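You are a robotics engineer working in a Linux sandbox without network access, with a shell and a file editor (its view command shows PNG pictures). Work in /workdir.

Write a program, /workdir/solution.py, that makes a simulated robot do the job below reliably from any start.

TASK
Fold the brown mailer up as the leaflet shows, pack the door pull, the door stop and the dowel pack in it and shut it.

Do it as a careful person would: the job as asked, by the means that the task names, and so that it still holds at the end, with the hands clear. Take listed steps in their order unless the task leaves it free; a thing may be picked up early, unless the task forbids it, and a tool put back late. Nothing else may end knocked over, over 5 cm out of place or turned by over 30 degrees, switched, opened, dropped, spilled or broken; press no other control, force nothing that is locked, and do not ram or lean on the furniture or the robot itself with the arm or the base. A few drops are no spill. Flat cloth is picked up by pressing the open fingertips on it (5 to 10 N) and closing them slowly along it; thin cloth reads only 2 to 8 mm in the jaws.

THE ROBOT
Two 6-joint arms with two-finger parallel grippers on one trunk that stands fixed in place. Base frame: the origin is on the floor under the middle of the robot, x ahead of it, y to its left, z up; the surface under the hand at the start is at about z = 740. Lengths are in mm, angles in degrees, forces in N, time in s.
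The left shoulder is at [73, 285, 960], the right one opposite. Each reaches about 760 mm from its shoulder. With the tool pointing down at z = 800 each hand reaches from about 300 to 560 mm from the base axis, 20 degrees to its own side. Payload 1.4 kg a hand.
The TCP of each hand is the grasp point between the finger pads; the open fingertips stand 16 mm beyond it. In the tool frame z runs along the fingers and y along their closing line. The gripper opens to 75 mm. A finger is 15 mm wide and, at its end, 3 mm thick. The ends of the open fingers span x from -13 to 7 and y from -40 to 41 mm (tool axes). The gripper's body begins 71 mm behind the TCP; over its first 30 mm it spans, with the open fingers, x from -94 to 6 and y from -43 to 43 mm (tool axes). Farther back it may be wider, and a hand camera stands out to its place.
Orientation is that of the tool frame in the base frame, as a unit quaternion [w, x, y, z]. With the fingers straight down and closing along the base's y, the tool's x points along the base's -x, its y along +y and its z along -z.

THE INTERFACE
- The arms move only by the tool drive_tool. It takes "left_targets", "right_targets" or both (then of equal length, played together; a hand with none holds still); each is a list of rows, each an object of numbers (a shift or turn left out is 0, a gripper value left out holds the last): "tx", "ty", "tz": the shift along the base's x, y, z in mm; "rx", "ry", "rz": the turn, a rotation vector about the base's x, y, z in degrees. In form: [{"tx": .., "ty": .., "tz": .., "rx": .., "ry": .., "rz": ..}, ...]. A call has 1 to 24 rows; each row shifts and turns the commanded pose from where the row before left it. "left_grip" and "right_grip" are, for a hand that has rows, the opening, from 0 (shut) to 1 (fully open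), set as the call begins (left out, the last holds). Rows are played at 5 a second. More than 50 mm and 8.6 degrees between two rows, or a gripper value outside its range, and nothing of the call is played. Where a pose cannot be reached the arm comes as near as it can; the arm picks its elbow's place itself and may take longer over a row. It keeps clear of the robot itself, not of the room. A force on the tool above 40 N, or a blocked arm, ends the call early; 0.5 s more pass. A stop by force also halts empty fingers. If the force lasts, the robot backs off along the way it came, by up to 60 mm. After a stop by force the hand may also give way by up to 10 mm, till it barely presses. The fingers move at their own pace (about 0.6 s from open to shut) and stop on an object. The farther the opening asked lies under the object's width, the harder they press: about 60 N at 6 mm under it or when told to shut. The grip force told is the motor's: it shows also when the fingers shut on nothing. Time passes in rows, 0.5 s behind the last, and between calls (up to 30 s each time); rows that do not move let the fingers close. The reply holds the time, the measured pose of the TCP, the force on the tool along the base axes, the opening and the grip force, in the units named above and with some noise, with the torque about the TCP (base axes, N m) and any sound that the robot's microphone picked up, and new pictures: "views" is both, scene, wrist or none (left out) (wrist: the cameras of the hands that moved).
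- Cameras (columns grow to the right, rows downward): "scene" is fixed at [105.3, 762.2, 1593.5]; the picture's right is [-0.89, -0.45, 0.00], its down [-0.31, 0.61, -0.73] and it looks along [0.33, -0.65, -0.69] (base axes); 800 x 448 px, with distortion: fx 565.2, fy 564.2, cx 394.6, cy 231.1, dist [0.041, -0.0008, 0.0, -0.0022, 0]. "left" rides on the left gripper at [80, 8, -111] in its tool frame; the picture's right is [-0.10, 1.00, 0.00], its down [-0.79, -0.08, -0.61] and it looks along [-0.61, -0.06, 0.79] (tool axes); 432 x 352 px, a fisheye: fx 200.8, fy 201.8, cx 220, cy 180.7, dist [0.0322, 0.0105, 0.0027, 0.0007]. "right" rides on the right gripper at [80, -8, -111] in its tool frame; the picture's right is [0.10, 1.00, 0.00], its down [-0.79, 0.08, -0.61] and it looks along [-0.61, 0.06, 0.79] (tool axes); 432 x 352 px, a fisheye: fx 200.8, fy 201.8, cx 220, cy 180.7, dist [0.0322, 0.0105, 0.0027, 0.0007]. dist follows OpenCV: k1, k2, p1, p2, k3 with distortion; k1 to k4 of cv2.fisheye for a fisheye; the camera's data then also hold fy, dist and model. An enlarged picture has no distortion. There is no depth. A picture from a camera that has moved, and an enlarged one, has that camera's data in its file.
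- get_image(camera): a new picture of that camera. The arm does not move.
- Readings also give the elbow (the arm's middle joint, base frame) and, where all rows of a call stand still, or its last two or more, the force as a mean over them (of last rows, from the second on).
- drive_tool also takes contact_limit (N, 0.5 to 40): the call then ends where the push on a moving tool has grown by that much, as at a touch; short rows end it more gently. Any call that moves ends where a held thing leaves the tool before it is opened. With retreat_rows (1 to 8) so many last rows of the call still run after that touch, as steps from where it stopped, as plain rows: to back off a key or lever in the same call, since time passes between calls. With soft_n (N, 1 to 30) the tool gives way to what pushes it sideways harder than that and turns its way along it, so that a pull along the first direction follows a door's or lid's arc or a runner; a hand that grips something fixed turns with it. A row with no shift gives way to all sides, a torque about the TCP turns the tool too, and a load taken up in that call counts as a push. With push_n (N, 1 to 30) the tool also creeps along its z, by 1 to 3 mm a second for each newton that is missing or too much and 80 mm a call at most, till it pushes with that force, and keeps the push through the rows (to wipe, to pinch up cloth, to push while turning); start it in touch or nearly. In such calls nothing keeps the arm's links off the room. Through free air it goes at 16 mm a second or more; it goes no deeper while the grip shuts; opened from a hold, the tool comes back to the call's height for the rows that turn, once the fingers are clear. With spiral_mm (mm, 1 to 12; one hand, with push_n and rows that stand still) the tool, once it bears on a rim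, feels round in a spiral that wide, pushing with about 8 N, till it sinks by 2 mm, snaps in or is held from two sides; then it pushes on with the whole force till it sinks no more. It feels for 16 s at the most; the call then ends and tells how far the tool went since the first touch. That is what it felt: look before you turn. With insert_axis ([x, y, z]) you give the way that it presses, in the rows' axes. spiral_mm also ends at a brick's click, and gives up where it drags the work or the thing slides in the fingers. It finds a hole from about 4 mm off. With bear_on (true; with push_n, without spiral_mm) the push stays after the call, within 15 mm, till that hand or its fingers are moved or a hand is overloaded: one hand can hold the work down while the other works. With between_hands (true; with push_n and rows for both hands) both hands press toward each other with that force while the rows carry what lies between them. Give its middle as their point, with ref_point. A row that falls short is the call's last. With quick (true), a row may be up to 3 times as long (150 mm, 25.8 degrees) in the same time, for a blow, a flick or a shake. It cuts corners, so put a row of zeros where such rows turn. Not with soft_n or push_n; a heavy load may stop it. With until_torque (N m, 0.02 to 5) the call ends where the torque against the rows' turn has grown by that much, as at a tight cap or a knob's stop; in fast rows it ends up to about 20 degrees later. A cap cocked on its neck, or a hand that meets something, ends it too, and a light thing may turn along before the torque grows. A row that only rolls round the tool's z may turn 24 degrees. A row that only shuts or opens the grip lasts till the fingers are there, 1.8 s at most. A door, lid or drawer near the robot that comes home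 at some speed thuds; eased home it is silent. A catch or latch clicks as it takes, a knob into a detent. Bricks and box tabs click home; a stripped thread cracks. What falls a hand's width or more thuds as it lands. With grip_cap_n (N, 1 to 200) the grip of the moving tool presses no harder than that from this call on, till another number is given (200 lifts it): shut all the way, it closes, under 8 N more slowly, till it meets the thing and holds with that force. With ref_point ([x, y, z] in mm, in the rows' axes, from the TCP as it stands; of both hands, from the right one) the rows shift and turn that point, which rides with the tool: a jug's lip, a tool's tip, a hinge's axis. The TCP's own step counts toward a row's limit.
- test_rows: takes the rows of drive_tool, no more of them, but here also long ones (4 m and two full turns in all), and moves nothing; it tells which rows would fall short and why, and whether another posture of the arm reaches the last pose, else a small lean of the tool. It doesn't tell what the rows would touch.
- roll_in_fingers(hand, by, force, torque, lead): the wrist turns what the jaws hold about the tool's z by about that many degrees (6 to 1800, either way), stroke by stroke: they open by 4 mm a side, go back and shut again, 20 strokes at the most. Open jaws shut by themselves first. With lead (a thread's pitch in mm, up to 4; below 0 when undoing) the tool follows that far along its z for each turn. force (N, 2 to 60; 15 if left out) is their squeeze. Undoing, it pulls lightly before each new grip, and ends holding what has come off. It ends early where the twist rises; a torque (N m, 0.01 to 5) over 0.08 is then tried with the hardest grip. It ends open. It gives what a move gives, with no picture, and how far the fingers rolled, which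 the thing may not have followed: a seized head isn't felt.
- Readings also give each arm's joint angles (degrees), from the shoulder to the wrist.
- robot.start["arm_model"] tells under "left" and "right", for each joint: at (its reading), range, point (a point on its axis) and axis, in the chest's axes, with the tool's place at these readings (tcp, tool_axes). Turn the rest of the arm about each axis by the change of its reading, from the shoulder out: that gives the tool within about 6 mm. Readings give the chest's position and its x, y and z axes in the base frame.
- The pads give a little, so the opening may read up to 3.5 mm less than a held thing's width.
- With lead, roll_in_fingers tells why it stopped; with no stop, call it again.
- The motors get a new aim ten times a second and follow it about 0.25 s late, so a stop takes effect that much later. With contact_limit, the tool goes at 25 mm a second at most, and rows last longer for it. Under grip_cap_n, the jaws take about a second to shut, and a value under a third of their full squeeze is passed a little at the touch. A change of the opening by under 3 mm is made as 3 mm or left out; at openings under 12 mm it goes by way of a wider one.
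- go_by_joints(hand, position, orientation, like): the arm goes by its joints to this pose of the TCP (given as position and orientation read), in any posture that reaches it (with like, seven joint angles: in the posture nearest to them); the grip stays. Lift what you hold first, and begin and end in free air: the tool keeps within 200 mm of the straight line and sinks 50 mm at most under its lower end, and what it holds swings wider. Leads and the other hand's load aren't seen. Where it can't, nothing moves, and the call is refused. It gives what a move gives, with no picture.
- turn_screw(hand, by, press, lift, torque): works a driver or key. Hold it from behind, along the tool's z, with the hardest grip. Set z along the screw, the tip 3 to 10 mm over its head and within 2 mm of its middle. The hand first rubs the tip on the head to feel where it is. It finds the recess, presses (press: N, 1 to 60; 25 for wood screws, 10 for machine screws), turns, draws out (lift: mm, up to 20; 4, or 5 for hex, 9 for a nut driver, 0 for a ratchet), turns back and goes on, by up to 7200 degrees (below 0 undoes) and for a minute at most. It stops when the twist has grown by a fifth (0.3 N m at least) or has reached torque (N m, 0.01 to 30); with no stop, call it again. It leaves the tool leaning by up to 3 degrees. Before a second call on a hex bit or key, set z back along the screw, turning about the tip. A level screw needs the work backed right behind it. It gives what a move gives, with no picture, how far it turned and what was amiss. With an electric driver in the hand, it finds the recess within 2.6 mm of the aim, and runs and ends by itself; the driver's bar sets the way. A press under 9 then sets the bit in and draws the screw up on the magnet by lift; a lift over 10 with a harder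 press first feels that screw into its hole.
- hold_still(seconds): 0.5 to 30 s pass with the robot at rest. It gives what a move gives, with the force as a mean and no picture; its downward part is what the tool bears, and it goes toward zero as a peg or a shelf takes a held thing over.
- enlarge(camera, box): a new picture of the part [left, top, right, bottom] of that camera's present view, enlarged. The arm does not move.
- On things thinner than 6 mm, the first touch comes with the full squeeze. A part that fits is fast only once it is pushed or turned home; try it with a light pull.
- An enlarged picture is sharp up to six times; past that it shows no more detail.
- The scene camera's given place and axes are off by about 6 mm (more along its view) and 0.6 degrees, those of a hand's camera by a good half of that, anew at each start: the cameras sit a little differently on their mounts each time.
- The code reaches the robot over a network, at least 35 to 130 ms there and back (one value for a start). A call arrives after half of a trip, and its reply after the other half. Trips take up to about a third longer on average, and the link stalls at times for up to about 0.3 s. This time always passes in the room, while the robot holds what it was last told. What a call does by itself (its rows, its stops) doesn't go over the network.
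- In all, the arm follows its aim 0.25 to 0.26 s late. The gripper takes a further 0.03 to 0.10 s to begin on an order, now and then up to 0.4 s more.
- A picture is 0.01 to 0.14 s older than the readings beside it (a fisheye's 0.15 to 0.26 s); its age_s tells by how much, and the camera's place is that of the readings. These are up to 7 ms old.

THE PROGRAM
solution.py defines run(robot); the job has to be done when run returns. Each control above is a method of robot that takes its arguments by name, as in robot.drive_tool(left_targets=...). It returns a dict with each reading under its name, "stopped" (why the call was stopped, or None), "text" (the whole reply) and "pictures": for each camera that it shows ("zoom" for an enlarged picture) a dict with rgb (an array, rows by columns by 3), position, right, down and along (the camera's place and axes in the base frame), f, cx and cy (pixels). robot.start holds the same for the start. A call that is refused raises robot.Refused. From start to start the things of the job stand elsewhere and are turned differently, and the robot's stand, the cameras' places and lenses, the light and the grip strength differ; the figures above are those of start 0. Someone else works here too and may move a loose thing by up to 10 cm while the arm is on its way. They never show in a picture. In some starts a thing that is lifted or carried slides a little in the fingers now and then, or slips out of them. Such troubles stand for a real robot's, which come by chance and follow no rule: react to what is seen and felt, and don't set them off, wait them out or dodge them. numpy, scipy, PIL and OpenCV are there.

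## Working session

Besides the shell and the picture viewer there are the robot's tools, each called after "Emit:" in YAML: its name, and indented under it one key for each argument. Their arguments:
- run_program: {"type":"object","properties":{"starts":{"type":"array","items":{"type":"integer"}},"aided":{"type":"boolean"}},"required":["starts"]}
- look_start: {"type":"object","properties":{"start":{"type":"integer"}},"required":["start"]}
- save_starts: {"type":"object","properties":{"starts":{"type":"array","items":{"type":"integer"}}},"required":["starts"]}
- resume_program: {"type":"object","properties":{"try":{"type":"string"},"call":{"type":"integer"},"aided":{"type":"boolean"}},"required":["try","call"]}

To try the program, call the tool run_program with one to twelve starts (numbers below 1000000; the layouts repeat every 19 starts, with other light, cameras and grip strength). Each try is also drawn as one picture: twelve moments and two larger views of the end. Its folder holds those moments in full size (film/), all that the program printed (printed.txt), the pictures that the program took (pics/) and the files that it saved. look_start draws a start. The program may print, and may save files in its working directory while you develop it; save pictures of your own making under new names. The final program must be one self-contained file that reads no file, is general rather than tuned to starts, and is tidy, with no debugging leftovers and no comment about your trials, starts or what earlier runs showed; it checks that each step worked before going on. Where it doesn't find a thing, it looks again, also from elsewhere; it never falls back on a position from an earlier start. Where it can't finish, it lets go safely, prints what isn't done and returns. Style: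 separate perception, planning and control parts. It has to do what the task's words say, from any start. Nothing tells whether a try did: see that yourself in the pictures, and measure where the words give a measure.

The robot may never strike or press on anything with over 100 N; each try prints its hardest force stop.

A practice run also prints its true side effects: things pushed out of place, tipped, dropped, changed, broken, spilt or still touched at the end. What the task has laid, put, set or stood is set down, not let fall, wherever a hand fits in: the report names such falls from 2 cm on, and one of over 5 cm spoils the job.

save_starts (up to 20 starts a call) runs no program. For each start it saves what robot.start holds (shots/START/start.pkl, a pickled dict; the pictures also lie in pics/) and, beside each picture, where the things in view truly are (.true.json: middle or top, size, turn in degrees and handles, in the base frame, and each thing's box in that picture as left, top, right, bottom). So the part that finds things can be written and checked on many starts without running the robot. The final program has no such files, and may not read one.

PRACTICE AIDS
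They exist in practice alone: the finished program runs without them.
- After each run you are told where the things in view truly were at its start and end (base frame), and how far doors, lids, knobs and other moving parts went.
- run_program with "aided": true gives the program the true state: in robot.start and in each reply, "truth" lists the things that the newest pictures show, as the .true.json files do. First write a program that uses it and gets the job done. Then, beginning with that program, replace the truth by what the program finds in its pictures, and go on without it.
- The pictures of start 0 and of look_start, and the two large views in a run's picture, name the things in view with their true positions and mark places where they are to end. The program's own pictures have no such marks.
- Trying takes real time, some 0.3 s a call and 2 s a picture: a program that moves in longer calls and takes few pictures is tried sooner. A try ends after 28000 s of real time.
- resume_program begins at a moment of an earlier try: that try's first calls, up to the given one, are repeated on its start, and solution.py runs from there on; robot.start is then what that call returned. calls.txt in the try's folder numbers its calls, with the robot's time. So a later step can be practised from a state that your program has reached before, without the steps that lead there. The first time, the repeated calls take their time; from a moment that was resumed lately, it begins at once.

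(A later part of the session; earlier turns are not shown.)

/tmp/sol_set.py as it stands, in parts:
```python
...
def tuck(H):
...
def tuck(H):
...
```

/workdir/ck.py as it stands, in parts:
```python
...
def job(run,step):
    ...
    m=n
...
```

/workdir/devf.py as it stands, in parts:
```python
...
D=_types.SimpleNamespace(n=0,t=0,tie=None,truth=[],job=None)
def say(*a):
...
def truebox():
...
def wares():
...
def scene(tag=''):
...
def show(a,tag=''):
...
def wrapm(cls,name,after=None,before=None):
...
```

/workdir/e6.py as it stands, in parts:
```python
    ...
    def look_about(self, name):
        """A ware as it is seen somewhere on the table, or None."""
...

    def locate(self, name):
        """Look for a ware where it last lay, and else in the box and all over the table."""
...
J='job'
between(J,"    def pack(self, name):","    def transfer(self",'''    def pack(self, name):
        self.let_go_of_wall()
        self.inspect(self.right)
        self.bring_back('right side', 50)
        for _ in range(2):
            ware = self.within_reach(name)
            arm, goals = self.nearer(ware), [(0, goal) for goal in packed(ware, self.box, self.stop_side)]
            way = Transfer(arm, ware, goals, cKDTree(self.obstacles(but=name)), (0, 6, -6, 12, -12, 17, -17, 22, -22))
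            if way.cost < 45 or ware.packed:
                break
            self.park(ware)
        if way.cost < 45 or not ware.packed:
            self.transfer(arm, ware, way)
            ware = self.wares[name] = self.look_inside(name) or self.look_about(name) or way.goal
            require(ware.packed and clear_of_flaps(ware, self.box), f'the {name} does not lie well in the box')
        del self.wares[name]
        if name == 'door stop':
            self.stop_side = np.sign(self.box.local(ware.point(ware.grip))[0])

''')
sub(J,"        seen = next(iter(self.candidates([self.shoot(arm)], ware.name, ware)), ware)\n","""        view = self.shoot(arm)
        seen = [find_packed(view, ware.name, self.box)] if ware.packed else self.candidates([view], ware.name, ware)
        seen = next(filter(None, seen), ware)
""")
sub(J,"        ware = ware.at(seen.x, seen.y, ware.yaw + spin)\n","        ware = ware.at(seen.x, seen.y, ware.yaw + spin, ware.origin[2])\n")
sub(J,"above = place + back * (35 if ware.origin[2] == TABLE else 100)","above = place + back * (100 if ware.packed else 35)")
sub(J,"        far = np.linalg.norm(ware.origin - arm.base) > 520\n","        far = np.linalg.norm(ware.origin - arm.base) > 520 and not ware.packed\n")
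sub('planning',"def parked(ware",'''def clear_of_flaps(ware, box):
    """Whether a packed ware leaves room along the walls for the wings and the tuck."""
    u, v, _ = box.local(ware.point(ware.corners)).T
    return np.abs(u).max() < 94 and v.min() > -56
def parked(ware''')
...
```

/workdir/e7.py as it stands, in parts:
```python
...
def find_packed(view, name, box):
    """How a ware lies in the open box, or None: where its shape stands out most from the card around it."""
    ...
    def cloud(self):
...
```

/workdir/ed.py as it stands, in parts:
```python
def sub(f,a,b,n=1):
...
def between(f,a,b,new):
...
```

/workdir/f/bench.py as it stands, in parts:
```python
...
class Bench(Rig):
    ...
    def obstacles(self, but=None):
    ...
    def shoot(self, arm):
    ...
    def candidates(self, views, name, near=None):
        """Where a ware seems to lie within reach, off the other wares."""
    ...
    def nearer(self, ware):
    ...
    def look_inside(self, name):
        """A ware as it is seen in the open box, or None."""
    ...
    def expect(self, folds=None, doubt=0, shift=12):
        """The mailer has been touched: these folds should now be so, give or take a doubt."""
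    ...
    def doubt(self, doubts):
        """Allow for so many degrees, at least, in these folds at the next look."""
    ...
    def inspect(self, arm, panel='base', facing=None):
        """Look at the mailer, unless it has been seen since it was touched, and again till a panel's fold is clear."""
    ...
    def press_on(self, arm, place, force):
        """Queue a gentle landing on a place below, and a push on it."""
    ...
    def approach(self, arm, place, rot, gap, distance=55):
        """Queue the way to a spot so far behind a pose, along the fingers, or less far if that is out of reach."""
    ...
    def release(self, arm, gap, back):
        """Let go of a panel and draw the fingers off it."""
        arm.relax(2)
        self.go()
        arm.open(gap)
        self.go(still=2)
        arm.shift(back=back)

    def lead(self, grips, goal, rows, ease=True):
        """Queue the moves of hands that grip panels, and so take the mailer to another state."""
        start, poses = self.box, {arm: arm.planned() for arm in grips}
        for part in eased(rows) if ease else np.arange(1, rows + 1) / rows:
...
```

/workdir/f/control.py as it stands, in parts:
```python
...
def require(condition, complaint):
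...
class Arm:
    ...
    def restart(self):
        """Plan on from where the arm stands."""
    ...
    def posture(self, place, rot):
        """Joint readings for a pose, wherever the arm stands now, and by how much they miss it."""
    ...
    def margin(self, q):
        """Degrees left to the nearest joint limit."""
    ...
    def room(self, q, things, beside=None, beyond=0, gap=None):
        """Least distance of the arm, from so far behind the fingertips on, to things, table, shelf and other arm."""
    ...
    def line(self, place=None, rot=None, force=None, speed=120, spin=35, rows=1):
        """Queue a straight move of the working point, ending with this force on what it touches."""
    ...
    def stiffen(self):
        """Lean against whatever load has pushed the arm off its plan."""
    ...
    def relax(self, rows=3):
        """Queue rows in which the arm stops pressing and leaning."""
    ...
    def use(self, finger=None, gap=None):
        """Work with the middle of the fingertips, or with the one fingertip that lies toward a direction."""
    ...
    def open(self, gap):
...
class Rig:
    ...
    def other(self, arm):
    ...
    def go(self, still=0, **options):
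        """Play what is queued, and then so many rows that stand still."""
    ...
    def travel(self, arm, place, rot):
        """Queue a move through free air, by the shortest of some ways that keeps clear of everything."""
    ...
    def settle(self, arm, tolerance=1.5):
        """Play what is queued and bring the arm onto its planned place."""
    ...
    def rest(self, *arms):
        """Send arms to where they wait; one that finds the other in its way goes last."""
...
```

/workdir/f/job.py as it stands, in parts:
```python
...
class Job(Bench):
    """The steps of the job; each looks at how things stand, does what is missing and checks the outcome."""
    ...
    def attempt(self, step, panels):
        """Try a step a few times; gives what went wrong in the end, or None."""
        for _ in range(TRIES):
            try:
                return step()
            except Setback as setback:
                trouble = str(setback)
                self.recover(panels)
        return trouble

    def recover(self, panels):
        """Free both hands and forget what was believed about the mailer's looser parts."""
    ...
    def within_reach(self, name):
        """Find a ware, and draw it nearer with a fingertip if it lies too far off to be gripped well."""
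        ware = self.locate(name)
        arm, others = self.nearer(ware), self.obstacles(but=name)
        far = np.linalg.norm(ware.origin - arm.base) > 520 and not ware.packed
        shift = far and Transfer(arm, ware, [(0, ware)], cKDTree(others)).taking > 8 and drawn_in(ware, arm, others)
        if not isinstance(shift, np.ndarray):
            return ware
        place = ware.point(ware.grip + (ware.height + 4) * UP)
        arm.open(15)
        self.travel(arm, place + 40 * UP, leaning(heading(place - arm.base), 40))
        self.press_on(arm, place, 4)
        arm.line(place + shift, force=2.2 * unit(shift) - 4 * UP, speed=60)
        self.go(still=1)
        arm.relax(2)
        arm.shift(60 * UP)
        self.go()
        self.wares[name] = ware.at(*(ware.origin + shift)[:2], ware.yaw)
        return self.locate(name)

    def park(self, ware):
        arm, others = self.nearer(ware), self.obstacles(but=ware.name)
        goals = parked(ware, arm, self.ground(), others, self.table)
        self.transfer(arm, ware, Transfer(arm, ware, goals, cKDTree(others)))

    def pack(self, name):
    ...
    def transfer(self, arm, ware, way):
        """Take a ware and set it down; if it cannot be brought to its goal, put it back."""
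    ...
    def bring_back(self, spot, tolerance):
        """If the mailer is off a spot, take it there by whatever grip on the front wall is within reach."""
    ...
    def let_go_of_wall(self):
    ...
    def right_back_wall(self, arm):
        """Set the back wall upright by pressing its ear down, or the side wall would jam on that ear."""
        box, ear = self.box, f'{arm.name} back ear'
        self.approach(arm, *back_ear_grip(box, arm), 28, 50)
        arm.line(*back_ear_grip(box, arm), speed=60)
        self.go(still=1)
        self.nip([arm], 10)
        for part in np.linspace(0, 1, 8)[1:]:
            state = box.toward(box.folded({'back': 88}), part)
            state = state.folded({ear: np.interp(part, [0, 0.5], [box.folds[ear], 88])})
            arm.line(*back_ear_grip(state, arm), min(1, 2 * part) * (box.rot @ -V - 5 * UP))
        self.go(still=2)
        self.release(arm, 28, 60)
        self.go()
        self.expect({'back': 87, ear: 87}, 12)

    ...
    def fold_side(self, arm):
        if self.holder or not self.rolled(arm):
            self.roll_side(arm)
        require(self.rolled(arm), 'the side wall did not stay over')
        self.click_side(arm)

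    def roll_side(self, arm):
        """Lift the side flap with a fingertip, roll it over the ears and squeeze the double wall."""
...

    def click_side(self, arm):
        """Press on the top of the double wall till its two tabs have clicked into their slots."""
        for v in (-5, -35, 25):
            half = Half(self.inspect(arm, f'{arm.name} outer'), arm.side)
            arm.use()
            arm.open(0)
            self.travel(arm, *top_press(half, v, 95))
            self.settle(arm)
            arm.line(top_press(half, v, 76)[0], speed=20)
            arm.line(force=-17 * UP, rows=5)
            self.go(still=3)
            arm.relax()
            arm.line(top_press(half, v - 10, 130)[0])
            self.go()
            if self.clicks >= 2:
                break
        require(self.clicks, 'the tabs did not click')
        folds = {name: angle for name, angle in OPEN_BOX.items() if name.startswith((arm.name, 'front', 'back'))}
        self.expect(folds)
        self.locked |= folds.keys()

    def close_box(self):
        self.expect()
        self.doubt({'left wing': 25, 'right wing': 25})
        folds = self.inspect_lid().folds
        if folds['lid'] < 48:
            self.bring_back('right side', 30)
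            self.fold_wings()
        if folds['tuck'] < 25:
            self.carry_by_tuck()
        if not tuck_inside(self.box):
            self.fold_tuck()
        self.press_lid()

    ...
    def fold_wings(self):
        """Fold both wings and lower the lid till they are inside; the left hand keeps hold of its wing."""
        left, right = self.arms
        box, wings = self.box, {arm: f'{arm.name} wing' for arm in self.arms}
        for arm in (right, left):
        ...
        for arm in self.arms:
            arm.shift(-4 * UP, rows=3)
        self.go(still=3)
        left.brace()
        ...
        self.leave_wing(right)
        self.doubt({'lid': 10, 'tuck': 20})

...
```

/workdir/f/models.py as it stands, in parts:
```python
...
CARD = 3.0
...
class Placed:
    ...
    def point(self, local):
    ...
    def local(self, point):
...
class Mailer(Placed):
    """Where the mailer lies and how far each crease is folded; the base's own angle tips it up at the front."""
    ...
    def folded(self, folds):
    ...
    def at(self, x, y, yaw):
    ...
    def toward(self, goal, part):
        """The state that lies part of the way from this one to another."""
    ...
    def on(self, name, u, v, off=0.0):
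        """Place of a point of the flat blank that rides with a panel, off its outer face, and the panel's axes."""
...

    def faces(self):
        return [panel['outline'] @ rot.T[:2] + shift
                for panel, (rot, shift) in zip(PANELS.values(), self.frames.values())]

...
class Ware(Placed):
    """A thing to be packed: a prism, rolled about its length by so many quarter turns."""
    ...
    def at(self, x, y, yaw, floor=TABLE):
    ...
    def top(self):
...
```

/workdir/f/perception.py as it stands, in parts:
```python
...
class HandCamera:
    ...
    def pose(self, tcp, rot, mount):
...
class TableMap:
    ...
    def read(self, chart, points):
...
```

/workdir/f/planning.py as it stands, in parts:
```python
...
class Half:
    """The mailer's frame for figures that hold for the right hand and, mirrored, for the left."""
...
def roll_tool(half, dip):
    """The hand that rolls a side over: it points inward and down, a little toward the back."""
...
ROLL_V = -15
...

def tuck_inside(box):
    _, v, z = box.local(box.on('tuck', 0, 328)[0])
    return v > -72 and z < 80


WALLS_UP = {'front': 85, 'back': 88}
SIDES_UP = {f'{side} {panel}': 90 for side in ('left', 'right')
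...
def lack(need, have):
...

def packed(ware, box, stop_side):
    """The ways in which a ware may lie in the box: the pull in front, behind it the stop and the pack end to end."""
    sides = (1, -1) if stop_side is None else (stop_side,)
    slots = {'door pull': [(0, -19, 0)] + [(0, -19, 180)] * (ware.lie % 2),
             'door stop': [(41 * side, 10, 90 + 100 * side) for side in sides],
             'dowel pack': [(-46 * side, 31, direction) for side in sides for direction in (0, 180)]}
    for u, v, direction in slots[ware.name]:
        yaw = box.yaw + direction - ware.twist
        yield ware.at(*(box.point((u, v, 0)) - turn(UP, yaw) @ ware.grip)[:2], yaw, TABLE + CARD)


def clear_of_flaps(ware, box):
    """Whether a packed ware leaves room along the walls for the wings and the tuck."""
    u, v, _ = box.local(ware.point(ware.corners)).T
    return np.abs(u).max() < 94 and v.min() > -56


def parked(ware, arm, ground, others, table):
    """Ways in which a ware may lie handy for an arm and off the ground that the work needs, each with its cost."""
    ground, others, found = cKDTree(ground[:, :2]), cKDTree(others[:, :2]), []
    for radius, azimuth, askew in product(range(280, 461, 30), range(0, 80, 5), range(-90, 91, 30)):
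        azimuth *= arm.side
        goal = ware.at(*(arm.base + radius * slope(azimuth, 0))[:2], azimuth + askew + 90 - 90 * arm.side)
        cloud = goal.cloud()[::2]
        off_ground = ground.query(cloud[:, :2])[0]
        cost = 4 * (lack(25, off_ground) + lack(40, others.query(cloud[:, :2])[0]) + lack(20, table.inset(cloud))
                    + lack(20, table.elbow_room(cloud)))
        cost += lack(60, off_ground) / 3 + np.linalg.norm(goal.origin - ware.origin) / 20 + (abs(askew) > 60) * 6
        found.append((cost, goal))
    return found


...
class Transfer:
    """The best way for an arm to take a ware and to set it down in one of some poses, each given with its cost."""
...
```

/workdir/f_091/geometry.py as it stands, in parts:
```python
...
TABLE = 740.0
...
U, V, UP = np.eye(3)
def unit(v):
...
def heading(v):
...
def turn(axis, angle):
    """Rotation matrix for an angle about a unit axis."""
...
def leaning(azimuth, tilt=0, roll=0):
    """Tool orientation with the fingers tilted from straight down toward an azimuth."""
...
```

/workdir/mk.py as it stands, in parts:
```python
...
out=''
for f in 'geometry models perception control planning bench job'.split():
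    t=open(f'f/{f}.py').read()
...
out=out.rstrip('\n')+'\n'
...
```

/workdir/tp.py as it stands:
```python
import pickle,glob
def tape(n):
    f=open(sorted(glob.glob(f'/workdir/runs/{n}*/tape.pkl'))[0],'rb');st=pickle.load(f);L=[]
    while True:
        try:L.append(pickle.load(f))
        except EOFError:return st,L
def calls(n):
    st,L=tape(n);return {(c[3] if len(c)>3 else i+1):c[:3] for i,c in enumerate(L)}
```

```bash
cd /workdir; cp -r f f_099; cat ed.py; cat > e1.py <<'E'
from ed import *
# ware layout
between('planning','def packed(ware','def parked(','''def packed(ware, box, stop_side):
    """The ways in which a ware may lie in the box: the pull in front, behind it the stop and the pack end to end."""
    sides = (1, -1) if stop_side is None else (stop_side,)
    slots = {'door pull': [(0, -22, 0), (0, -22, 180)] if ware.lie % 2 else [(0, -31.5, 180)],
             'door stop': [(39 * side, 15, 90 + 111 * side) for side in sides],
             'dowel pack': [(-45 * side, 31, direction) for side in sides for direction in (0, 180)]}
    for u, v, direction in slots[ware.name]:
        yaw = box.yaw + direction - ware.twist
        yield ware.at(*(box.point((u, v, 0)) - turn(UP, yaw) @ ware.grip)[:2], yaw, TABLE + CARD)


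def off_flaps(ware, box):
    """The shift that a packed ware needs to leave room along the walls for the wings and the tuck."""
    u, v, _ = box.local(ware.point(ware.corners)).reshape(-1, 3).T
    outmost = u[np.abs(u).argmax()]
    across = (85 * np.sign(outmost) - outmost) * (abs(outmost) > 94.5)
    return box.rot @ [across, (-38 - v.min()) * (v.min() < -47), 0]


def reaching_in(arm, places, things):
    """Tool axes with which the fingertips get best at some places in the open box."""
    def strain(rot):
        found = [arm.posture(place, rot) for place in places]
        return sum(5 * miss + lack(8, arm.margin(q)) + lack(15, arm.room(q, things, beyond=22, gap=8)) for q, miss in found)

    return min((leaning(azimuth, 15, roll) for azimuth in range(-90, 91, 45) for roll in (0, 90, -90)), key=strain)


''')
between('planning','def tuck_inside(','WALLS_UP =','''def tuck_inside(box):
    """A free tuck springs well open; only the front wall keeps it near a right angle."""
    return box.folds['tuck'] > 78


''')
between('job','        place = ware.point(ware.grip + (ware.height + 4) * UP)','    def park(','''        self.drag(arm, ware, shift, leaning(heading(ware.origin - arm.base), 40))
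        return self.locate(name)

    def drag(self, arm, ware, shift, rot):
        """Draw a ware along with the fingertips on its top."""
        place = ware.summit() + 6 * np.linalg.norm(rot[:2, 2]) * UP
        arm.use()
        arm.open(8 if ware.packed else 15)
        self.travel(arm, place + (90 if ware.packed else 40) * UP, rot)
        self.settle(arm)
        self.press_on(arm, place, 4)
        arm.line(place + shift, force=2.2 * unit(shift) - 4 * UP, speed=60)
        self.go(still=1)
        arm.relax(2)
        arm.shift((90 if ware.packed else 60) * UP)
        self.go()
        self.wares[ware.name] = ware.at(*(ware.origin + shift)[:2], ware.yaw, ware.origin[2])

''')
between('job','    def pack(self','    def transfer(','''    def pack(self, name):
        self.let_go_of_wall()
        self.inspect(self.right)
        self.bring_back('right side', 50)
        ware = self.within_reach(name)
        if not ware.packed:
            way = self.way_in(ware)
            if way.cost >= 45:
                self.park(ware)
                ware = self.within_reach(name)
                way = self.way_in(ware)
            self.transfer(self.nearer(ware), ware, way)
            ware = self.wares[name] = self.look_inside(name) or self.look_about(name) or way.goal
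            require(ware.packed, f'the {name} does not lie in the box')
        shift, arm = off_flaps(ware, self.box), self.nearer(ware)
        if shift.any():
            self.rest(self.other(arm))
            places = ware.summit(), ware.summit() + shift
            self.drag(arm, ware, shift, reaching_in(arm, places, cKDTree(self.box.cloud())))
            self.expect()
        del self.wares[name]
        if name == 'door stop':
            self.stop_side = np.sign(self.box.local(ware.summit())[0])

    def way_in(self, ware):
        goals = [(0, goal) for goal in packed(ware, self.box, self.stop_side)]
        things = cKDTree(self.obstacles(but=ware.name))
        return Transfer(self.nearer(ware), ware, goals, things, (0, 6, -6, 12, -12, 17, -17, 22, -22))

''')
sub('job','''        view = self.shoot(arm)
        seen = [find_packed(view, ware.name, self.box)] if ware.packed else self.candidates([view], ware.name, ware)
        seen = next(filter(None, seen), ware)
''','''        seen = next(iter(self.candidates([self.shoot(arm)], ware.name, ware)), ware)
''')
sub('job','ware.yaw + spin, ware.origin[2])','ware.yaw + spin)')
sub('models','''    def faces(self):
        near, far''','''    def summit(self):
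        """The point on its top above where it is gripped."""
        return self.point(self.grip + self.height * UP)

    def faces(self):
        near, far''')
# back wall
sub('job',"box.toward(box.folded({'back': 88}), part)","box.toward(box.folded({'back': 89}), part)")
sub('job','''        self.go(still=2)
        self.release(arm, 28, 60)
''','''        self.go(still=2)
        arm.stiffen()
        arm.line(rows=2)
        self.go(still=2)
        self.release(arm, 28, 60)
''')
sub('job','''            self.roll_side(arm)
        require(''','''            self.roll_side(arm)
        else:
            self.rub_side(arm)
        require(''')
sub('job','''    def click_side(self''','''    def rub_side(self, arm):
        """Stand astride the double wall and rub down its faces, which takes the tabs to their slots."""
        half = Half(self.box, arm.side)
        place, rot = half.at(101, ROLL_V, 30), roll_tool(half, 97)
        self.approach(arm, place, rot, 44, 75)
        arm.line(place, speed=60)
        self.go(still=1)
        arm.open(0)
        self.go(still=7, grip_cap_n=10)
        arm.shift(back=-12, force=22 * rot[:, 2], speed=10)
        self.go(still=3)
        self.release(arm, 44, 90)
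        self.go()
        self.expect()

    def click_side(self''')
sub('job','''        self.doubt({'left wing': 25, 'right wing': 25})
''','')
sub('job','''            arm.shift(-4 * UP, rows=3)
''','''            arm.shift(-4 * UP, force=-2.5 * UP, rows=3)
''')
sub('job',"self.doubt({'lid': 10, 'tuck': 20})","self.doubt({'lid': 10})")
sub('job','''            except Setback as setback:
                trouble = str(setback)
''','''            except Exception as setback:
                trouble = str(setback)
''')
E
python3 e1.py; grep -n "find_packed\|clear_of_flaps" f/*.py; awk 'length>120{print FILENAME":"FNR}' f/*.py
cat > x2.py <<'E'
wrapm(Job,'carry_by_tuck',before=lambda s:(scene('pre-tuck'),wares()) and 0,after=lambda s,*a:(scene('carried'),wares()))
wrapm(Job,'press_lid',before=lambda s:(scene('pre-press'),wares()) and 0)
def _st(s):
    if _sys._getframe(2).f_code.co_name=='fold_tuck':
        D.k=getattr(D,'k',0)+1
        if D.k%20 in (1,3,9,13,16,17,18,19,0):
            scene('tuck %d'%D.k);b=truebox()[0]
            if b:say('    L',b.local(D.job.left.pose()[0]),'grip',b.local(b.on('tuck',-85,302.4)[0]),'tip',b.local(b.on('tuck',0,328)[0]),'R',b.local(D.job.right.pose()[0]))
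wrapm(Arm,'stiffen',before=_st)
E
python3 mk.py 099_start24:14 until=15
```

```text
def sub(f,a,b,n=1):
    f='/workdir/f/'+f+'.py' if '.' not in f else f
    t=open(f).read();assert t.count(a)>=1,('missing',f,a);assert n==0 or t.count(a)==n,(f,a,t.count(a));open(f,'w').write(t.replace(a,b))
def between(f,a,b,new):
    p=f'/workdir/f/{f}.py';t=open(p).read();assert t.count(a)==1,(a,t.count(a));i=t.index(a);j=t.index(b,i) if b else len(t);open(p,'w').write(t[:i]+new+t[j:])
f/bench.py:109:            found = self.absorb(view) and find_packed(view, name, self.box)
f/perception.py:605:def find_packed(view, name, box):
f/planning.py:482
resume 099_start24 call 288
```

```bash
cd /workdir; python3 - <<'E'
from ed import *
sub('planning','''        found = [arm.posture(place, rot) for place in places]
        return sum(5 * miss + lack(8, arm.margin(q)) + lack(15, arm.room(q, things, beyond=22, gap=8)) for q, miss in found)
''','''        return sum(5 * miss + lack(8, arm.margin(q)) + lack(15, arm.room(q, things, beyond=22, gap=8))
                   for q, miss in (arm.posture(place, rot) for place in places))
''')
E
cat > x3.py <<'E'
_fs=Job.fold_side
def _fs2(s,arm):
    if not getattr(D,'once',0):
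        D.once=1;D.n=337
        r=s.robot.hold_still(seconds=0.5)
        for a in s.arms:a.read(r);a.restart();a.adrift=True
        s.holder=None
        s.box=Mailer(450,-21,-92,{**s.box.folds,'back':86,'front':87,'left outer':90,'left top':80,'left inner':100,'left front ear':90,'left back ear':90})
        s.expect();s.recover([])
    return _fs(s,arm)
Job.fold_side=_fs2
wrapm(Job,'rub_side',after=lambda s,*a:scene('rubbed'))
wrapm(Job,'release',before=lambda s,a,*k:(show(a,'rel'),scene('rel')))
E
python3 mk.py 099_start24:14 until=14 x3.py
```

```text
resume 099_start24 call 288
```

Emit:
resume_program:
  try: "099_start24"
  call: 337
  aided: true

```text
start 24: the program ran to its end; ended at 1087 s after 143 calls; force stops 0; side effects: none; picture: runs/100_start24/film.png
truly, at the start (base frame, mm): brown mailer middle [364.0, -145.0, 741.0], turned -98.0 degrees; door pull middle [560.0, 146.0, 748.0], turned 99.0 degrees; brown mailer inside top [368.0, -146.0, 743.0], turned -98.0 degrees; door stop middle [473.0, -375.0, 748.0], turned 4.0 degrees; dowel pack middle [422.0, -574.0, 748.0], turned -48.0 degrees; brown mailer left front ear middle [283.0, 0.0, 741.0], turned to -0.0 degrees (shut 90.0, open 0.0); brown mailer right front ear middle [248.0, -265.0, 741.0], turned to -0.0 degrees (shut 90.0, open 0.0); brown mailer right outer wall middle [345.0, -289.0, 741.0], turned to -0.0 degrees (shut 90.0, open 0.0); brown mailer right wall top middle [339.0, -329.0, 741.0], turned to 0.0 degrees (shut 90.0, open 0.0); brown mailer right inner wall middle [334.0, -368.0, 741.0], turned to 0.0 degrees (shut 90.0, open 0.0); brown mailer left outer wall middle [383.0, -2.0, 741.0], turned to 0.0 degrees (shut 90.0, open 0.0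); brown mailer left wall top middle [388.0, 38.0, 741.0], turned to 0.0 degrees (shut 90.0, open 0.0); brown mailer left inner wall middle [393.0, 77.0, 741.0], turned to 0.0 degrees (shut 90.0, open 0.0); brown mailer front wall middle [264.0, -132.0, 741.0], turned to 0.0 degrees (shut 90.0, open 0.0); brown mailer right back ear middle [444.0, -291.0, 741.0], turned to 0.0 degrees (shut 90.0, open 0.0); brown mailer left back ear middle [479.0, -26.0, 741.0], turned to 0.0 degrees (shut 90.0, open 0.0)
truly, at the end (base frame, mm): brown mailer middle [475.0, -52.0, 741.0], turned -97.0 degrees; door pull middle [332.0, 421.0, 748.0], turned 85.0 degrees; brown mailer inside top [479.0, -52.0, 743.0], turned -97.0 degrees; door stop middle [485.0, -490.0, 748.0], turned 93.0 degrees; dowel pack middle [422.0, -574.0, 748.0], turned -48.0 degrees; brown mailer right inner wall middle [449.0, -274.0, 742.0], turned to 0.1 degrees (shut 90.0, open 0.0); brown mailer right wall top middle [453.0, -235.0, 742.0], turned to 0.2 degrees (shut 90.0, open 0.0); brown mailer right lid wing middle [527.0, -183.0, 877.0], turned to 0.9 degrees (shut 90.0, open 0.0); brown mailer right front ear middle [427.0, -153.0, 778.0], turned to 86.8 degrees (shut 90.0, open 0.0); brown mailer right outer wall middle [458.0, -196.0, 742.0], turned to 0.3 degrees (shut 90.0, open 0.0); brown mailer right back ear middle [499.0, -160.0, 777.0], turned to 89.5 degrees (shut 90.0, open 0.0)
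truly, parts that move: brown mailer left front ear turns from 90 (shut) to 0 (open) degrees: -0 at the start, -12.5 to 148 on the way, 89.6 at the end; brown mailer right front ear turns from 90 (shut) to 0 (open) degrees: -0 at the start, -12.5 to 149 on the way, 86.8 at the end; brown mailer right outer wall turns from 90 (shut) to 0 (open) degrees: -0 at the start, -0 to 4.6 on the way, 0.3 at the end; brown mailer right wall top turns from 90 (shut) to 0 (open) degrees: 0 at the start, 0 to 0.3 on the way, 0.2 at the end; brown mailer right inner wall turns from 90 (shut) to 0 (open) degrees: 0 at the start, 0 to 0.1 on the way, 0.1 at the end; brown mailer left outer wall turns from 90 (shut) to 0 (open) degrees: 0 at the start, 0 to 90.3 on the way, 89.6 at the end; brown mailer left wall top turns from 90 (shut) to 0 (open) degrees: 0 at the start, 0 to 90.3 on the way, 89.8 at the end; brown mailer left inner wall turns from 90 (shut) to 0 (open) degrees: 0 at the start, 0 to 110.9 on the way, 89.6 at the end
Stopped, because the tabs did not click. Not done: roll the left side wall over and click it home; roll the right side wall over and click it home; pack the door pull; pack the door stop; pack the dowel pack; shut the lid.
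```

```bash
cd /workdir; cut -c1-190 runs/100_start24/dbg.txt | grep -v "true d" | head -50
```

```text
[288] == 14 roll the left side wall over and click it home  t=0 cpu=0
[346] see front/64 back/54 lid/15 tuck/1 Rfe/10 Rbe/12 Rw/14 Lfe/1 Lbe/3 Lo/30 Lt/8 Li/5 Lw/35 q 0.93 451 -17 -92 d [-2.3  1.6] -1.0 front=88(88) back=88(88) Rfe=89 Rbe=94 Lfe=86(90) Lbe=86(
[349] rel l tip [-97.4   5.2   3.8] err [  5.   16.1 -15. ] [ 1.3 -2.8  0. ] gap 10.2
[350] rel TRUE 458 -29 -93.2 tilt 0 back=88 front=88 Lbe=90 Lfe=90 Li=90 Lo=90 Lt=90 Rbe=90 Rfe=87
[354] rubbed TRUE 457 -31 -92.2 tilt 0 back=88 front=88 Lbe=90 Lfe=90 Li=91 Lo=90 Lt=89 Rfe=87
[356] see Lo/22 q 0.92 458 -27 -94 d [-3.8  1. ] -1.3 front=87(88) back=89(88) Rfe=89 Rbe=93 Lfe=86(90) Lbe=93(90) Lo=82(90) Lt=81(89) Li=102(91) Lw=-5(-1)
[372] SETBACK the tabs did not click ['_fs2:3004', 'fold_side:2623', 'click_side:2707']
[372]  l tip [-102.3   19.   130.3] err [1.7 4.  0.3] [ 1.  -1.  -0.2] gap 0.0
[372]  r tip [ 452.  -179.6  215.2] err [-3.3  0.2 -4.8] [-0.7  1.1  0.4] gap 39.7
[373]  TRUE 457 -31 -92.2 tilt 0 back=88 front=88 Lbe=90 Lfe=90 Li=90 Lo=90 Lt=89
[379] see front/63 back/65 lid/23 tuck/2 Rfe/10 Rbe/13 Rw/17 Lfe/11 Lbe/9 Lo/22 Lt/14 Li/2 Lw/34 q 0.92 458 -28 -93 d [-3.1  1.6] -1.2 front=88(88) back=88(88) Rfe=88 Rbe=93 Lfe=84(90) Lbe=9
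[382] rel l tip [-100.2   -2.4    3.4] err [  2.1   8.5 -15.4] [ 0.6 -2.1  0.4] gap 11.4
[383] rel TRUE 461 -37 -94.2 tilt 0 back=88 front=88 Lbe=90 Lfe=90 Li=92 Lo=90 Lt=88 Rbe=90 Rfe=87
[387] rubbed TRUE 462 -39 -94.2 tilt 0 back=88 front=88 Lbe=90 Lfe=90 Li=92 Lo=90 Lt=88 Rfe=87
[389] see Lo/30 q 0.90 463 -35 -95 d [-3.4  1.4] -0.7 front=88(88) back=88(88) Rfe=88 Rbe=93 Lfe=84(90) Lbe=97(90) Lo=82(90) Lt=73(88) Li=92(92) Lw=-5(-1)
[405] SETBACK the tabs did not click ['_fs2:3004', 'fold_side:2623', 'click_side:2707']
[405]  l tip [-105.3   20.3  131.4] err [-1.3  5.3  1.4] [0.9 0.3 0.2] gap 0.0
[405]  r tip [ 447.4 -175.1  213.8] err [-4.1  0.  -6.2] [-0.9  1.2  0.6] gap 39.7
[406]  TRUE 462 -39 -94.2 tilt 0 back=88 front=88 Lbe=90 Lfe=90 Li=89 Lo=90 Lt=90
[412] see front/57 back/58 lid/23 tuck/2 Rfe/11 Rbe/13 Rw/17 Lfe/10 Lbe/9 Lo/23 Lt/11 Li/9 Lw/27 q 0.89 463 -35 -95 d [-3.3  1.5] -0.7 front=88(88) back=88(88) Rfe=88 Rbe=93 Lfe=83(90) Lbe=9
[415] rel l tip [-96.5   3.    3.3] err [  5.9  13.9 -15.5] [ 1.3 -2.9 -0. ] gap 10.1
[416] rel TRUE 467 -48 -96.2 tilt 0 back=88 front=88 Lbe=90 Lfe=90 Li=91 Lo=90 Lt=90 Rbe=90 Rfe=87
[420] rubbed TRUE 466 -51 -95.2 tilt 0 back=89 front=88 Lbe=90 Lfe=90 Li=91 Lo=90 Lt=89 Rfe=87
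[422] see Lo/23 q 0.88 467 -48 -97 d [-2.9  1.5] -1.3 front=88(88) back=88(89) Rfe=88 Rbe=92 Lfe=83(90) Lbe=96(90) Lo=82(90) Lt=71(89) Li=94(91)
[440] SETBACK the tabs did not click ['_fs2:3004', 'fold_side:2623', 'click_side:2707']
[440]  l tip [-106.7   20.7  129.5] err [-2.7  5.7 -0.5] [1.1 0.1 0.4] gap 0.0
[440]  r tip [ 439.8 -167.6  213. ] err [-4.3  0.4 -7. ] [-0.9  1.3  0.6] gap 39.7
[441]  TRUE 466 -51 -95.2 tilt 0 back=89 front=88 Lbe=90 Lfe=90 Li=90 Lo=90 Lt=90
[447] see front/59 back/67 lid/27 tuck/2 Rfe/11 Rbe/15 Rw/20 Lfe/12 Lbe/7 Lo/27 Lt/4 Li/5 Lw/22 q 0.88 468 -48 -96 d [-3.   1.9] -1.2 front=88(88) back=89(89) Rfe=88 Rbe=92 Lfe=84(90) Lbe=97
[450] rel l tip [-101.1    0.6    3.5] err [  1.2  11.5 -15.3] [ 1.3 -2.1  0.4] gap 11.2
[451] rel TRUE 471 -56 -97.2 tilt 0 back=89 front=88 Lbe=90 Lfe=90 Li=91 Lo=90 Lt=89 Rbe=90 Rfe=87
[455] rubbed TRUE 471 -58 -97.2 tilt 0 back=89 front=88 Lbe=90 Lfe=90 Li=91 Lo=90 Lt=88 Rfe=87
[457] see Lo/28 q 0.88 472 -55 -98 d [-3.1  1.4] -0.6 front=88(88) back=89(89) Rfe=88 Rbe=92 Lfe=80(90) Lbe=97(90) Lo=83(90) Lt=79(88) Li=105(91)
[475] SETBACK the tabs did not click ['_fs2:3004', 'fold_side:2623', 'click_side:2707']
[475]  l tip [-105.9   21.1  130.8] err [-1.9  6.1  0.8] [1.4 0.2 0.3] gap 0.0
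[475]  r tip [ 437.5 -162.7  212.7] err [-4.2  0.7 -7.3] [-0.9  1.3  0.7] gap 39.7
[476]  TRUE 471 -58 -97.2 tilt 0 back=89 front=88 Lbe=90 Lfe=90 Li=90 Lo=90 Lt=90
[480] END t=1087
```

```bash
cd /workdir; sed -n 2p runs/100_start24/dbg.txt; grep -n -i "click" runs/100_start24/calls.txt | head; sed -n '336,352p' runs/100_start24/calls.txt | cut -c1-160; python3 - <<'E'
from tp import calls
L=calls('100_start24')
for n in L if isinstance(L,dict) else range(len(L)):
    try:
        name,k,r=L[n]
        if 'heard' in r['text']:print(n,[l for l in r['text'].split('\n') if 'heard' in l])
    except Exception as e:pass
E
```

```text
[346] see front/64 back/54 lid/15 tuck/1 Rfe/10 Rbe/12 Rw/14 Lfe/1 Lbe/3 Lo/30 Lt/8 Li/5 Lw/35 q 0.93 451 -17 -92 d [-2.3  1.6] -1.0 front=88(88) back=88(88) Rfe=89 Rbe=94 Lfe=86(90) Lbe=86(90) Lo=83(90) Lt=81(90) Li=103(89) Lw=-5(-1)
336 797.6 s get_image
337 798.6 s drive_tool
338 799.7 s hold_still
339 801.9 s drive_tool
340 802.8 s go_by_joints
341 804.4 s drive_tool
342 805.2 s go_by_joints
343 810.6 s drive_tool
344 812.1 s drive_tool
345 816.5 s drive_tool
346 816.6 s get_image
347 823.8 s drive_tool
348 828.2 s drive_tool
349 830.6 s drive_tool
350 830.7 s get_image
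351 831.7 s drive_tool
352 833.1 s drive_tool
```

```bash
cd /workdir; python3 mk.py 099_start20:16 x2.py
```

```text
resume 099_start20 call 341
```

Emit:
resume_program:
  try: "099_start20"
  call: 341
  aided: true

```text
start 20: the program ran to its end; ended at 988 s after 94 calls; force stops 0; side effects: none; picture: runs/101_start20/film.png
truly, at the start (base frame, mm): brown mailer middle [341.0, -116.0, 741.0], turned -99.0 degrees; door pull middle [368.0, 265.0, 748.0], turned -38.0 degrees; brown mailer inside top [345.0, -116.0, 743.0], turned -99.0 degrees; door stop middle [454.0, -393.0, 748.0], turned 13.0 degrees; dowel pack middle [397.0, -544.0, 748.0], turned 112.0 degrees; brown mailer left front ear middle [265.0, 32.0, 741.0], turned to -0.0 degrees (shut 90.0, open 0.0); brown mailer right inner wall middle [305.0, -337.0, 741.0], turned to 0.0 degrees (shut 90.0, open 0.0); brown mailer right wall top middle [312.0, -298.0, 741.0], turned to 0.0 degrees (shut 90.0, open 0.0); brown mailer left outer wall middle [365.0, 27.0, 741.0], turned to 0.0 degrees (shut 90.0, open 0.0); brown mailer right outer wall middle [318.0, -259.0, 741.0], turned to -0.0 degrees (shut 90.0, open 0.0); brown mailer left wall top middle [371.0, 67.0, 741.0], turned to 0.0 degrees (shut 90.0, open 0.0); brown mailer front wall middle [243.0, -99.0, 741.0], turned to 0.0 degrees (shut 90.0, open 0.0); brown mailer right front ear middle [222.0, -232.0, 741.0], turned to -0.0 degrees (shut 90.0, open 0.0); brown mailer left inner wall middle [378.0, 105.0, 741.0], turned to 0.0 degrees (shut 90.0, open 0.0); brown mailer right back ear middle [418.0, -264.0, 741.0], turned to 0.0 degrees (shut 90.0, open 0.0); brown mailer left back ear middle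 [461.0, 0.0, 741.0], turned to 0.0 degrees (shut 90.0, open 0.0)
truly, at the end (base frame, mm): brown mailer middle [436.0, 13.0, 741.0], turned -88.0 degrees; door pull middle [346.0, 486.0, 748.0], turned 4.0 degrees; brown mailer inside top [440.0, 13.0, 743.0], turned -88.0 degrees; door stop middle [284.0, -503.0, 748.0], turned 80.0 degrees; dowel pack middle [397.0, -544.0, 748.0], turned 112.0 degrees; brown mailer left lid wing middle [498.0, 139.0, 877.0], turned to -1.2 degrees (shut 90.0, open 0.0); brown mailer left wall top middle [433.0, 118.0, 815.0], turned to 89.7 degrees (shut 90.0, open 0.0); brown mailer left outer wall middle [433.0, 121.0, 778.0], turned to 89.6 degrees (shut 90.0, open 0.0)
truly, parts that move: brown mailer left front ear turns from 90 (shut) to 0 (open) degrees: -0 at the start, -14.1 to 151.3 on the way, 89.6 at the end; brown mailer right inner wall turns from 90 (shut) to 0 (open) degrees: 0 at the start, 0 to 108.8 on the way, 89.1 at the end; brown mailer right wall top turns from 90 (shut) to 0 (open) degrees: 0 at the start, 0 to 98.9 on the way, 90.3 at the end; brown mailer left outer wall turns from 90 (shut) to 0 (open) degrees: 0 at the start, 0 to 90.3 on the way, 89.6 at the end; brown mailer right outer wall turns from 90 (shut) to 0 (open) degrees: -0 at the start, -0 to 90.3 on the way, 89.6 at the end; brown mailer left wall top turns from 90 (shut) to 0 (open) degrees: 0 at the start, 0 to 99 on the way, 89.7 at the end; brown mailer front wall turns from 90 (shut) to 0 (open) degrees: 0 at the start, 0 to 141.9 on the way, 90.9 at the end; brown mailer right front ear turns from 90 (shut) to 0 (open) degrees: -0 at the start, -14.1 to 148.5 on the way, 89.6 at the end
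Stopped, because the door pull cannot be reached. Not done: pack the door pull; pack the door stop; pack the dowel pack; shut the lid.
```

```bash
cd /workdir; cut -c1-170 runs/101_start20/dbg.txt | sed 's/back=9. front=8. Li=.. Lo=.. Lt=.. //; s/Ro=.. Rt=.. //' | head -90
```

```text
[341] == 16 pack the door pull  t=0 cpu=0
[343] see q 0.99 442 20 -87 d [0.2 0.6] 0.3 
[346] ware door pull 313 419 26 lie 0 d [ 5.9 -3.7] 0.9
[346] transfer left door pull cost 0 end -1 tilt 18 lean 0 put 0 to 314 418 55
[348] hover:
[348] ware door pull 314 420 25 lie 0 d [ 4.4 -4.1] 0.5
[360] ware door pull 311 419 56 lie 0 d [ 2.3 -4.9] 1.0
[360] transfer left door pull cost 186 end -1 tilt 10 lean 0 put -22 to 421 19 93
[360] SETBACK the door pull cannot be reached ['pack:2237', 'new:2911', 'transfer:2257']
[360]  l tip [-398.4 -118.4  126.5] err [ 0.9 -0.5 -1.2] [-0.3 -0.2  0.1] gap 74.7
[360]  r tip [ 478.9 -221.4  219.8] err [ 0.5 -1.5 -0.2] [-0.5 -0.  -0.4] gap 0.0
[361]  TRUE 441 21 -87.0 tilt 0 back=89 front=91 Li=90 Lo=90 Lt=90
[361]    true door pull [316.7 418.4 748. ] yaw 54.0 tilt 0
[361]    true door stop [ 298.3 -498.1  748. ] yaw 80.0 tilt 0
[361]    true dowel pack [ 412.1 -537.   748. ] yaw 112.0 tilt 0
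[366] see lid/40 tuck/4 Rw/31 Lw/3 q 0.99 441 20 -87 d [1.  0.4] 0.4 
[369] ware door pull 312 419 56 lie 0 d [ 2.5 -4.6] 0.8
[369] transfer left door pull cost 0 end -1 tilt 18 lean 0 put 0 to 314 418 55
[371] hover:
[371] ware door pull 313 422 55 lie 0 d [-0.2 -5.2] 0.4
[377] SETBACK the fingers missed the door pull ['pack:2234', 'park:2224', 'new:2911', 'transfer:2258', 'take:2299']
[377]  l tip [-413.8 -115.1    3.2] err [ 1.5 -2.4 -2.3] [-0.1 -0.4 -0.1] gap 0.0
[377]  r tip [ 476.8 -220.8  220.4] err [-0.3 -0.3  0.4] [-0.2 -0.3 -0.4] gap 0.0
[378]  TRUE 441 21 -87.0 tilt 0 back=89 front=91 Li=90 Lo=90 Lt=90
[378]    true door pull [344.4 490.9 748. ] yaw 54.0 tilt 0
[378]    true door stop [ 298.3 -498.1  748. ] yaw 80.0 tilt 0
[378]    true dowel pack [ 412.1 -537.   748. ] yaw 112.0 tilt 0
[383] see lid/37 tuck/1 Rw/41 Lw/3 q 0.98 441 20 -87 d [1. 0.] 0.4 
[388] ware door pull 342 496 55 lie 0 d [-3.3 -4.7] 0.3
[388] transfer left door pull cost 0 end -1 tilt 18 lean 0 put 0 to 339 495 5
[390] hover:
[390] ware door pull 340 494 55 lie 0 d [ 0.1 -5.6] 0.2
[403] ware door pull 334 497 6 lie 0 d [ 5.2 -3. ] 1.1
[403] transfer left door pull cost 189 end -1 tilt 10 lean 0 put -22 to 420 18 93
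[403] SETBACK the door pull cannot be reached ['pack:2237', 'new:2911', 'transfer:2257']
[403]  l tip [-473.6  -85.9  126.4] err [-0.4  0.1 -1.3] [-0.3  0.2 -0. ] gap 74.9
[403]  r tip [ 477.8 -222.2  219.1] err [ 0.7 -1.8 -0.9] [-0.4 -0.2 -0.6] gap 0.0
[404]  TRUE 441 21 -87.0 tilt 0 Li=90 Lo=90 Lt=90
[404]    true door pull [339.3 494.8 748. ] yaw 4.0 tilt 0
[404]    true door stop [ 298.3 -498.1  748. ] yaw 80.0 tilt 0
[404]    true dowel pack [ 412.1 -537.   748. ] yaw 112.0 tilt 0
[409] see lid/37 tuck/4 Rw/32 Lw/3 q 0.98 441 20 -87 d [1.  0.2] 0.4 
[412] ware door pull 334 498 6 lie 0 d [ 5.4 -3.5] 0.9
[412] transfer left door pull cost 0 end -1 tilt 18 lean 0 put 0 to 339 495 5
[414] hover:
[414] ware door pull 334 497 6 lie 0 d [ 5.1 -3.1] 0.7
[430] ware door pull 336 494 6 lie 0 d [ 6.6 -2.9] 0.8
[430] transfer left door pull cost 188 end -1 tilt 10 lean 0 put -22 to 420 18 93
[430] SETBACK the door pull cannot be reached ['pack:2237', 'new:2911', 'transfer:2257']
[430]  l tip [-472.4  -86.4  126.9] err [ 0.7 -0.1 -0.8] [-0.6  0.2 -0. ] gap 74.9
[430]  r tip [ 477.6 -222.5  219.7] err [ 0.4 -2.  -0.3] [-0.4 -0.1 -0.4] gap 0.0
[431]  TRUE 441 21 -87.0 tilt 0 Li=90 Lo=90 Lt=90
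[431]    true door pull [342.4 491.9 748. ] yaw 4.0 tilt 0
[431]    true door stop [ 298.3 -498.1  748. ] yaw 80.0 tilt 0
[431]    true dowel pack [ 412.1 -537.   748. ] yaw 112.0 tilt 0
[435]  TRUE 441 21 -87.0 tilt 0 Li=90 Lo=90 Lt=90
[435]    true door pull [342.4 491.9 748. ] yaw 4.0 tilt 0
[435]    true door stop [ 298.3 -498.1  748. ] yaw 80.0 tilt 0
[435]    true dowel pack [ 412.1 -537.   748. ] yaw 112.0 tilt 0
[435] END t=988
```

```bash
cd /workdir; python3 - <<'E'
from ed import *
sub('planning',"azimuth + askew + 90 - 90 * arm.side)","azimuth + askew + 90 + 90 * arm.side)")
E
python3 mk.py >/dev/null; cat > t_pk.py <<'E'
from ck import *
import time
j=job('099_start20',16);j.box=j.box.at(441,20,-87)
for name,spots in (('door pull',[(313,419),(330,-420)]),('door stop',[(313,419),(330,-420)]),('dowel pack',[(313,419),(330,-420)])):
  for x,y in spots:
    for side in ((None,) if name!='dowel pack' else (1,-1)):
      j.stop_side=side;j.wares={};out=[]
      for yaw in range(0,360,30):
        w=j.way_in(Ware(name,x,y,yaw));out.append(f'{yaw}:{w.cost:.0f}/{w.put_lean}')
      print(name,x,y,side,' '.join(out))
E
python3 t_pk.py
```

```text
door pull 313 419 None 0:181/-22 30:181/-22 60:181/-22 90:10/0 120:0/0 150:0/0 180:2/0 210:0/0 240:0/0 270:0/0 300:0/0 330:19/0
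door pull 330 -420 None 0:0/0 30:0/0 60:0/0 90:5/0 120:163/0 150:204/17 180:204/17 210:26/0 240:0/0 270:0/0 300:0/0 330:0/0
door stop 313 419 None 0:9/-12 30:7/-12 60:6/-17 90:6/-17 120:4/-12 150:4/-12 180:4/-12 210:4/-12 240:4/-12 270:4/-12 300:4/-12 330:6/-17
door stop 330 -420 None 0:8/17 30:6/17 60:4/12 90:4/12 120:4/12 150:4/12 180:4/12 210:4/12 240:4/12 270:4/12 300:6/17 330:6/17
dowel pack 313 419 1 0:8/-17 30:6/-17 60:6/-17 90:6/-17 120:6/-17 150:6/-17 180:8/-17 210:6/-17 240:6/-17 270:6/-17 300:6/-17 330:6/-17
dowel pack 313 419 -1 0:13/-17 30:7/-17 60:7/-17 90:7/-17 120:7/-17 150:7/-17 180:13/-17 210:7/-17 240:7/-17 270:7/-17 300:7/-17 330:7/-17
dowel pack 330 -420 1 0:7/17 30:7/17 60:7/17 90:7/17 120:7/17 150:7/17 180:7/17 210:7/17 240:7/17 270:7/17 300:7/17 330:7/17
dowel pack 330 -420 -1 0:7/22 30:7/22 60:7/22 90:7/22 120:7/22 150:7/22 180:7/22 210:7/22 240:7/22 270:7/22 300:7/22 330:7/22
```

```bash
cd /workdir; python3 mk.py 099_start20:16 x2.py
```

```text
resume 099_start20 call 341
```

Emit:
resume_program:
  try: "099_start20"
  call: 341
  aided: true

```text
start 20: the program ran to its end; ended at 1324 s after 243 calls; force stops 0; side effects: none; picture: runs/102_start20/film.png
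truly, at the start (base frame, mm): brown mailer middle [341.0, -116.0, 741.0], turned -99.0 degrees; door pull middle [368.0, 265.0, 748.0], turned -38.0 degrees; brown mailer inside top [345.0, -116.0, 743.0], turned -99.0 degrees; door stop middle [454.0, -393.0, 748.0], turned 13.0 degrees; dowel pack middle [397.0, -544.0, 748.0], turned 112.0 degrees; brown mailer left front ear middle [265.0, 32.0, 741.0], turned to -0.0 degrees (shut 90.0, open 0.0); brown mailer right inner wall middle [305.0, -337.0, 741.0], turned to 0.0 degrees (shut 90.0, open 0.0); brown mailer right wall top middle [312.0, -298.0, 741.0], turned to 0.0 degrees (shut 90.0, open 0.0); brown mailer left outer wall middle [365.0, 27.0, 741.0], turned to 0.0 degrees (shut 90.0, open 0.0); brown mailer right outer wall middle [318.0, -259.0, 741.0], turned to -0.0 degrees (shut 90.0, open 0.0); brown mailer left wall top middle [371.0, 67.0, 741.0], turned to 0.0 degrees (shut 90.0, open 0.0); brown mailer front wall middle [243.0, -99.0, 741.0], turned to 0.0 degrees (shut 90.0, open 0.0); brown mailer right front ear middle [222.0, -232.0, 741.0], turned to -0.0 degrees (shut 90.0, open 0.0); brown mailer left inner wall middle [378.0, 105.0, 741.0], turned to 0.0 degrees (shut 90.0, open 0.0); brown mailer right back ear middle [418.0, -264.0, 741.0], turned to 0.0 degrees (shut 90.0, open 0.0); brown mailer left back ear middle [461.0, 0.0, 741.0], turned to 0.0 degrees (shut 90.0, open 0.0)
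truly, at the end (base frame, mm): brown mailer middle [598.0, -143.0, 741.0], turned -86.0 degrees; door pull middle [565.0, -134.0, 751.0], turned 91.0 degrees; door stop middle [607.0, -115.0, 751.0], turned -100.0 degrees; dowel pack middle [635.0, -190.0, 751.0], turned -84.0 degrees
truly, parts that move: brown mailer left front ear turns from 90 (shut) to 0 (open) degrees: -0 at the start, -0 to 89.6 on the way, 89.6 at the end; brown mailer right inner wall turns from 90 (shut) to 0 (open) degrees: 0 at the start, 0 to 89.3 on the way, 89.3 at the end; brown mailer right wall top turns from 90 (shut) to 0 (open) degrees: 0 at the start, 0 to 90.3 on the way, 90.2 at the end; brown mailer left outer wall turns from 90 (shut) to 0 (open) degrees: 0 at the start, 0 to 89.6 on the way, 89.6 at the end; brown mailer right outer wall turns from 90 (shut) to 0 (open) degrees: -0 at the start, -0 to 89.6 on the way, 89.6 at the end; brown mailer left wall top turns from 90 (shut) to 0 (open) degrees: 0 at the start, 0 to 89.7 on the way, 89.5 at the end; brown mailer front wall turns from 90 (shut) to 0 (open) degrees: 0 at the start, 0 to 90.9 on the way, 89.7 at the end; brown mailer right front ear turns from 90 (shut) to 0 (open) degrees: -0 at the start, -0 to -0 on the way, -0 at the end
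Stopped, because the tuck did not go in. Not done: shut the lid.
```

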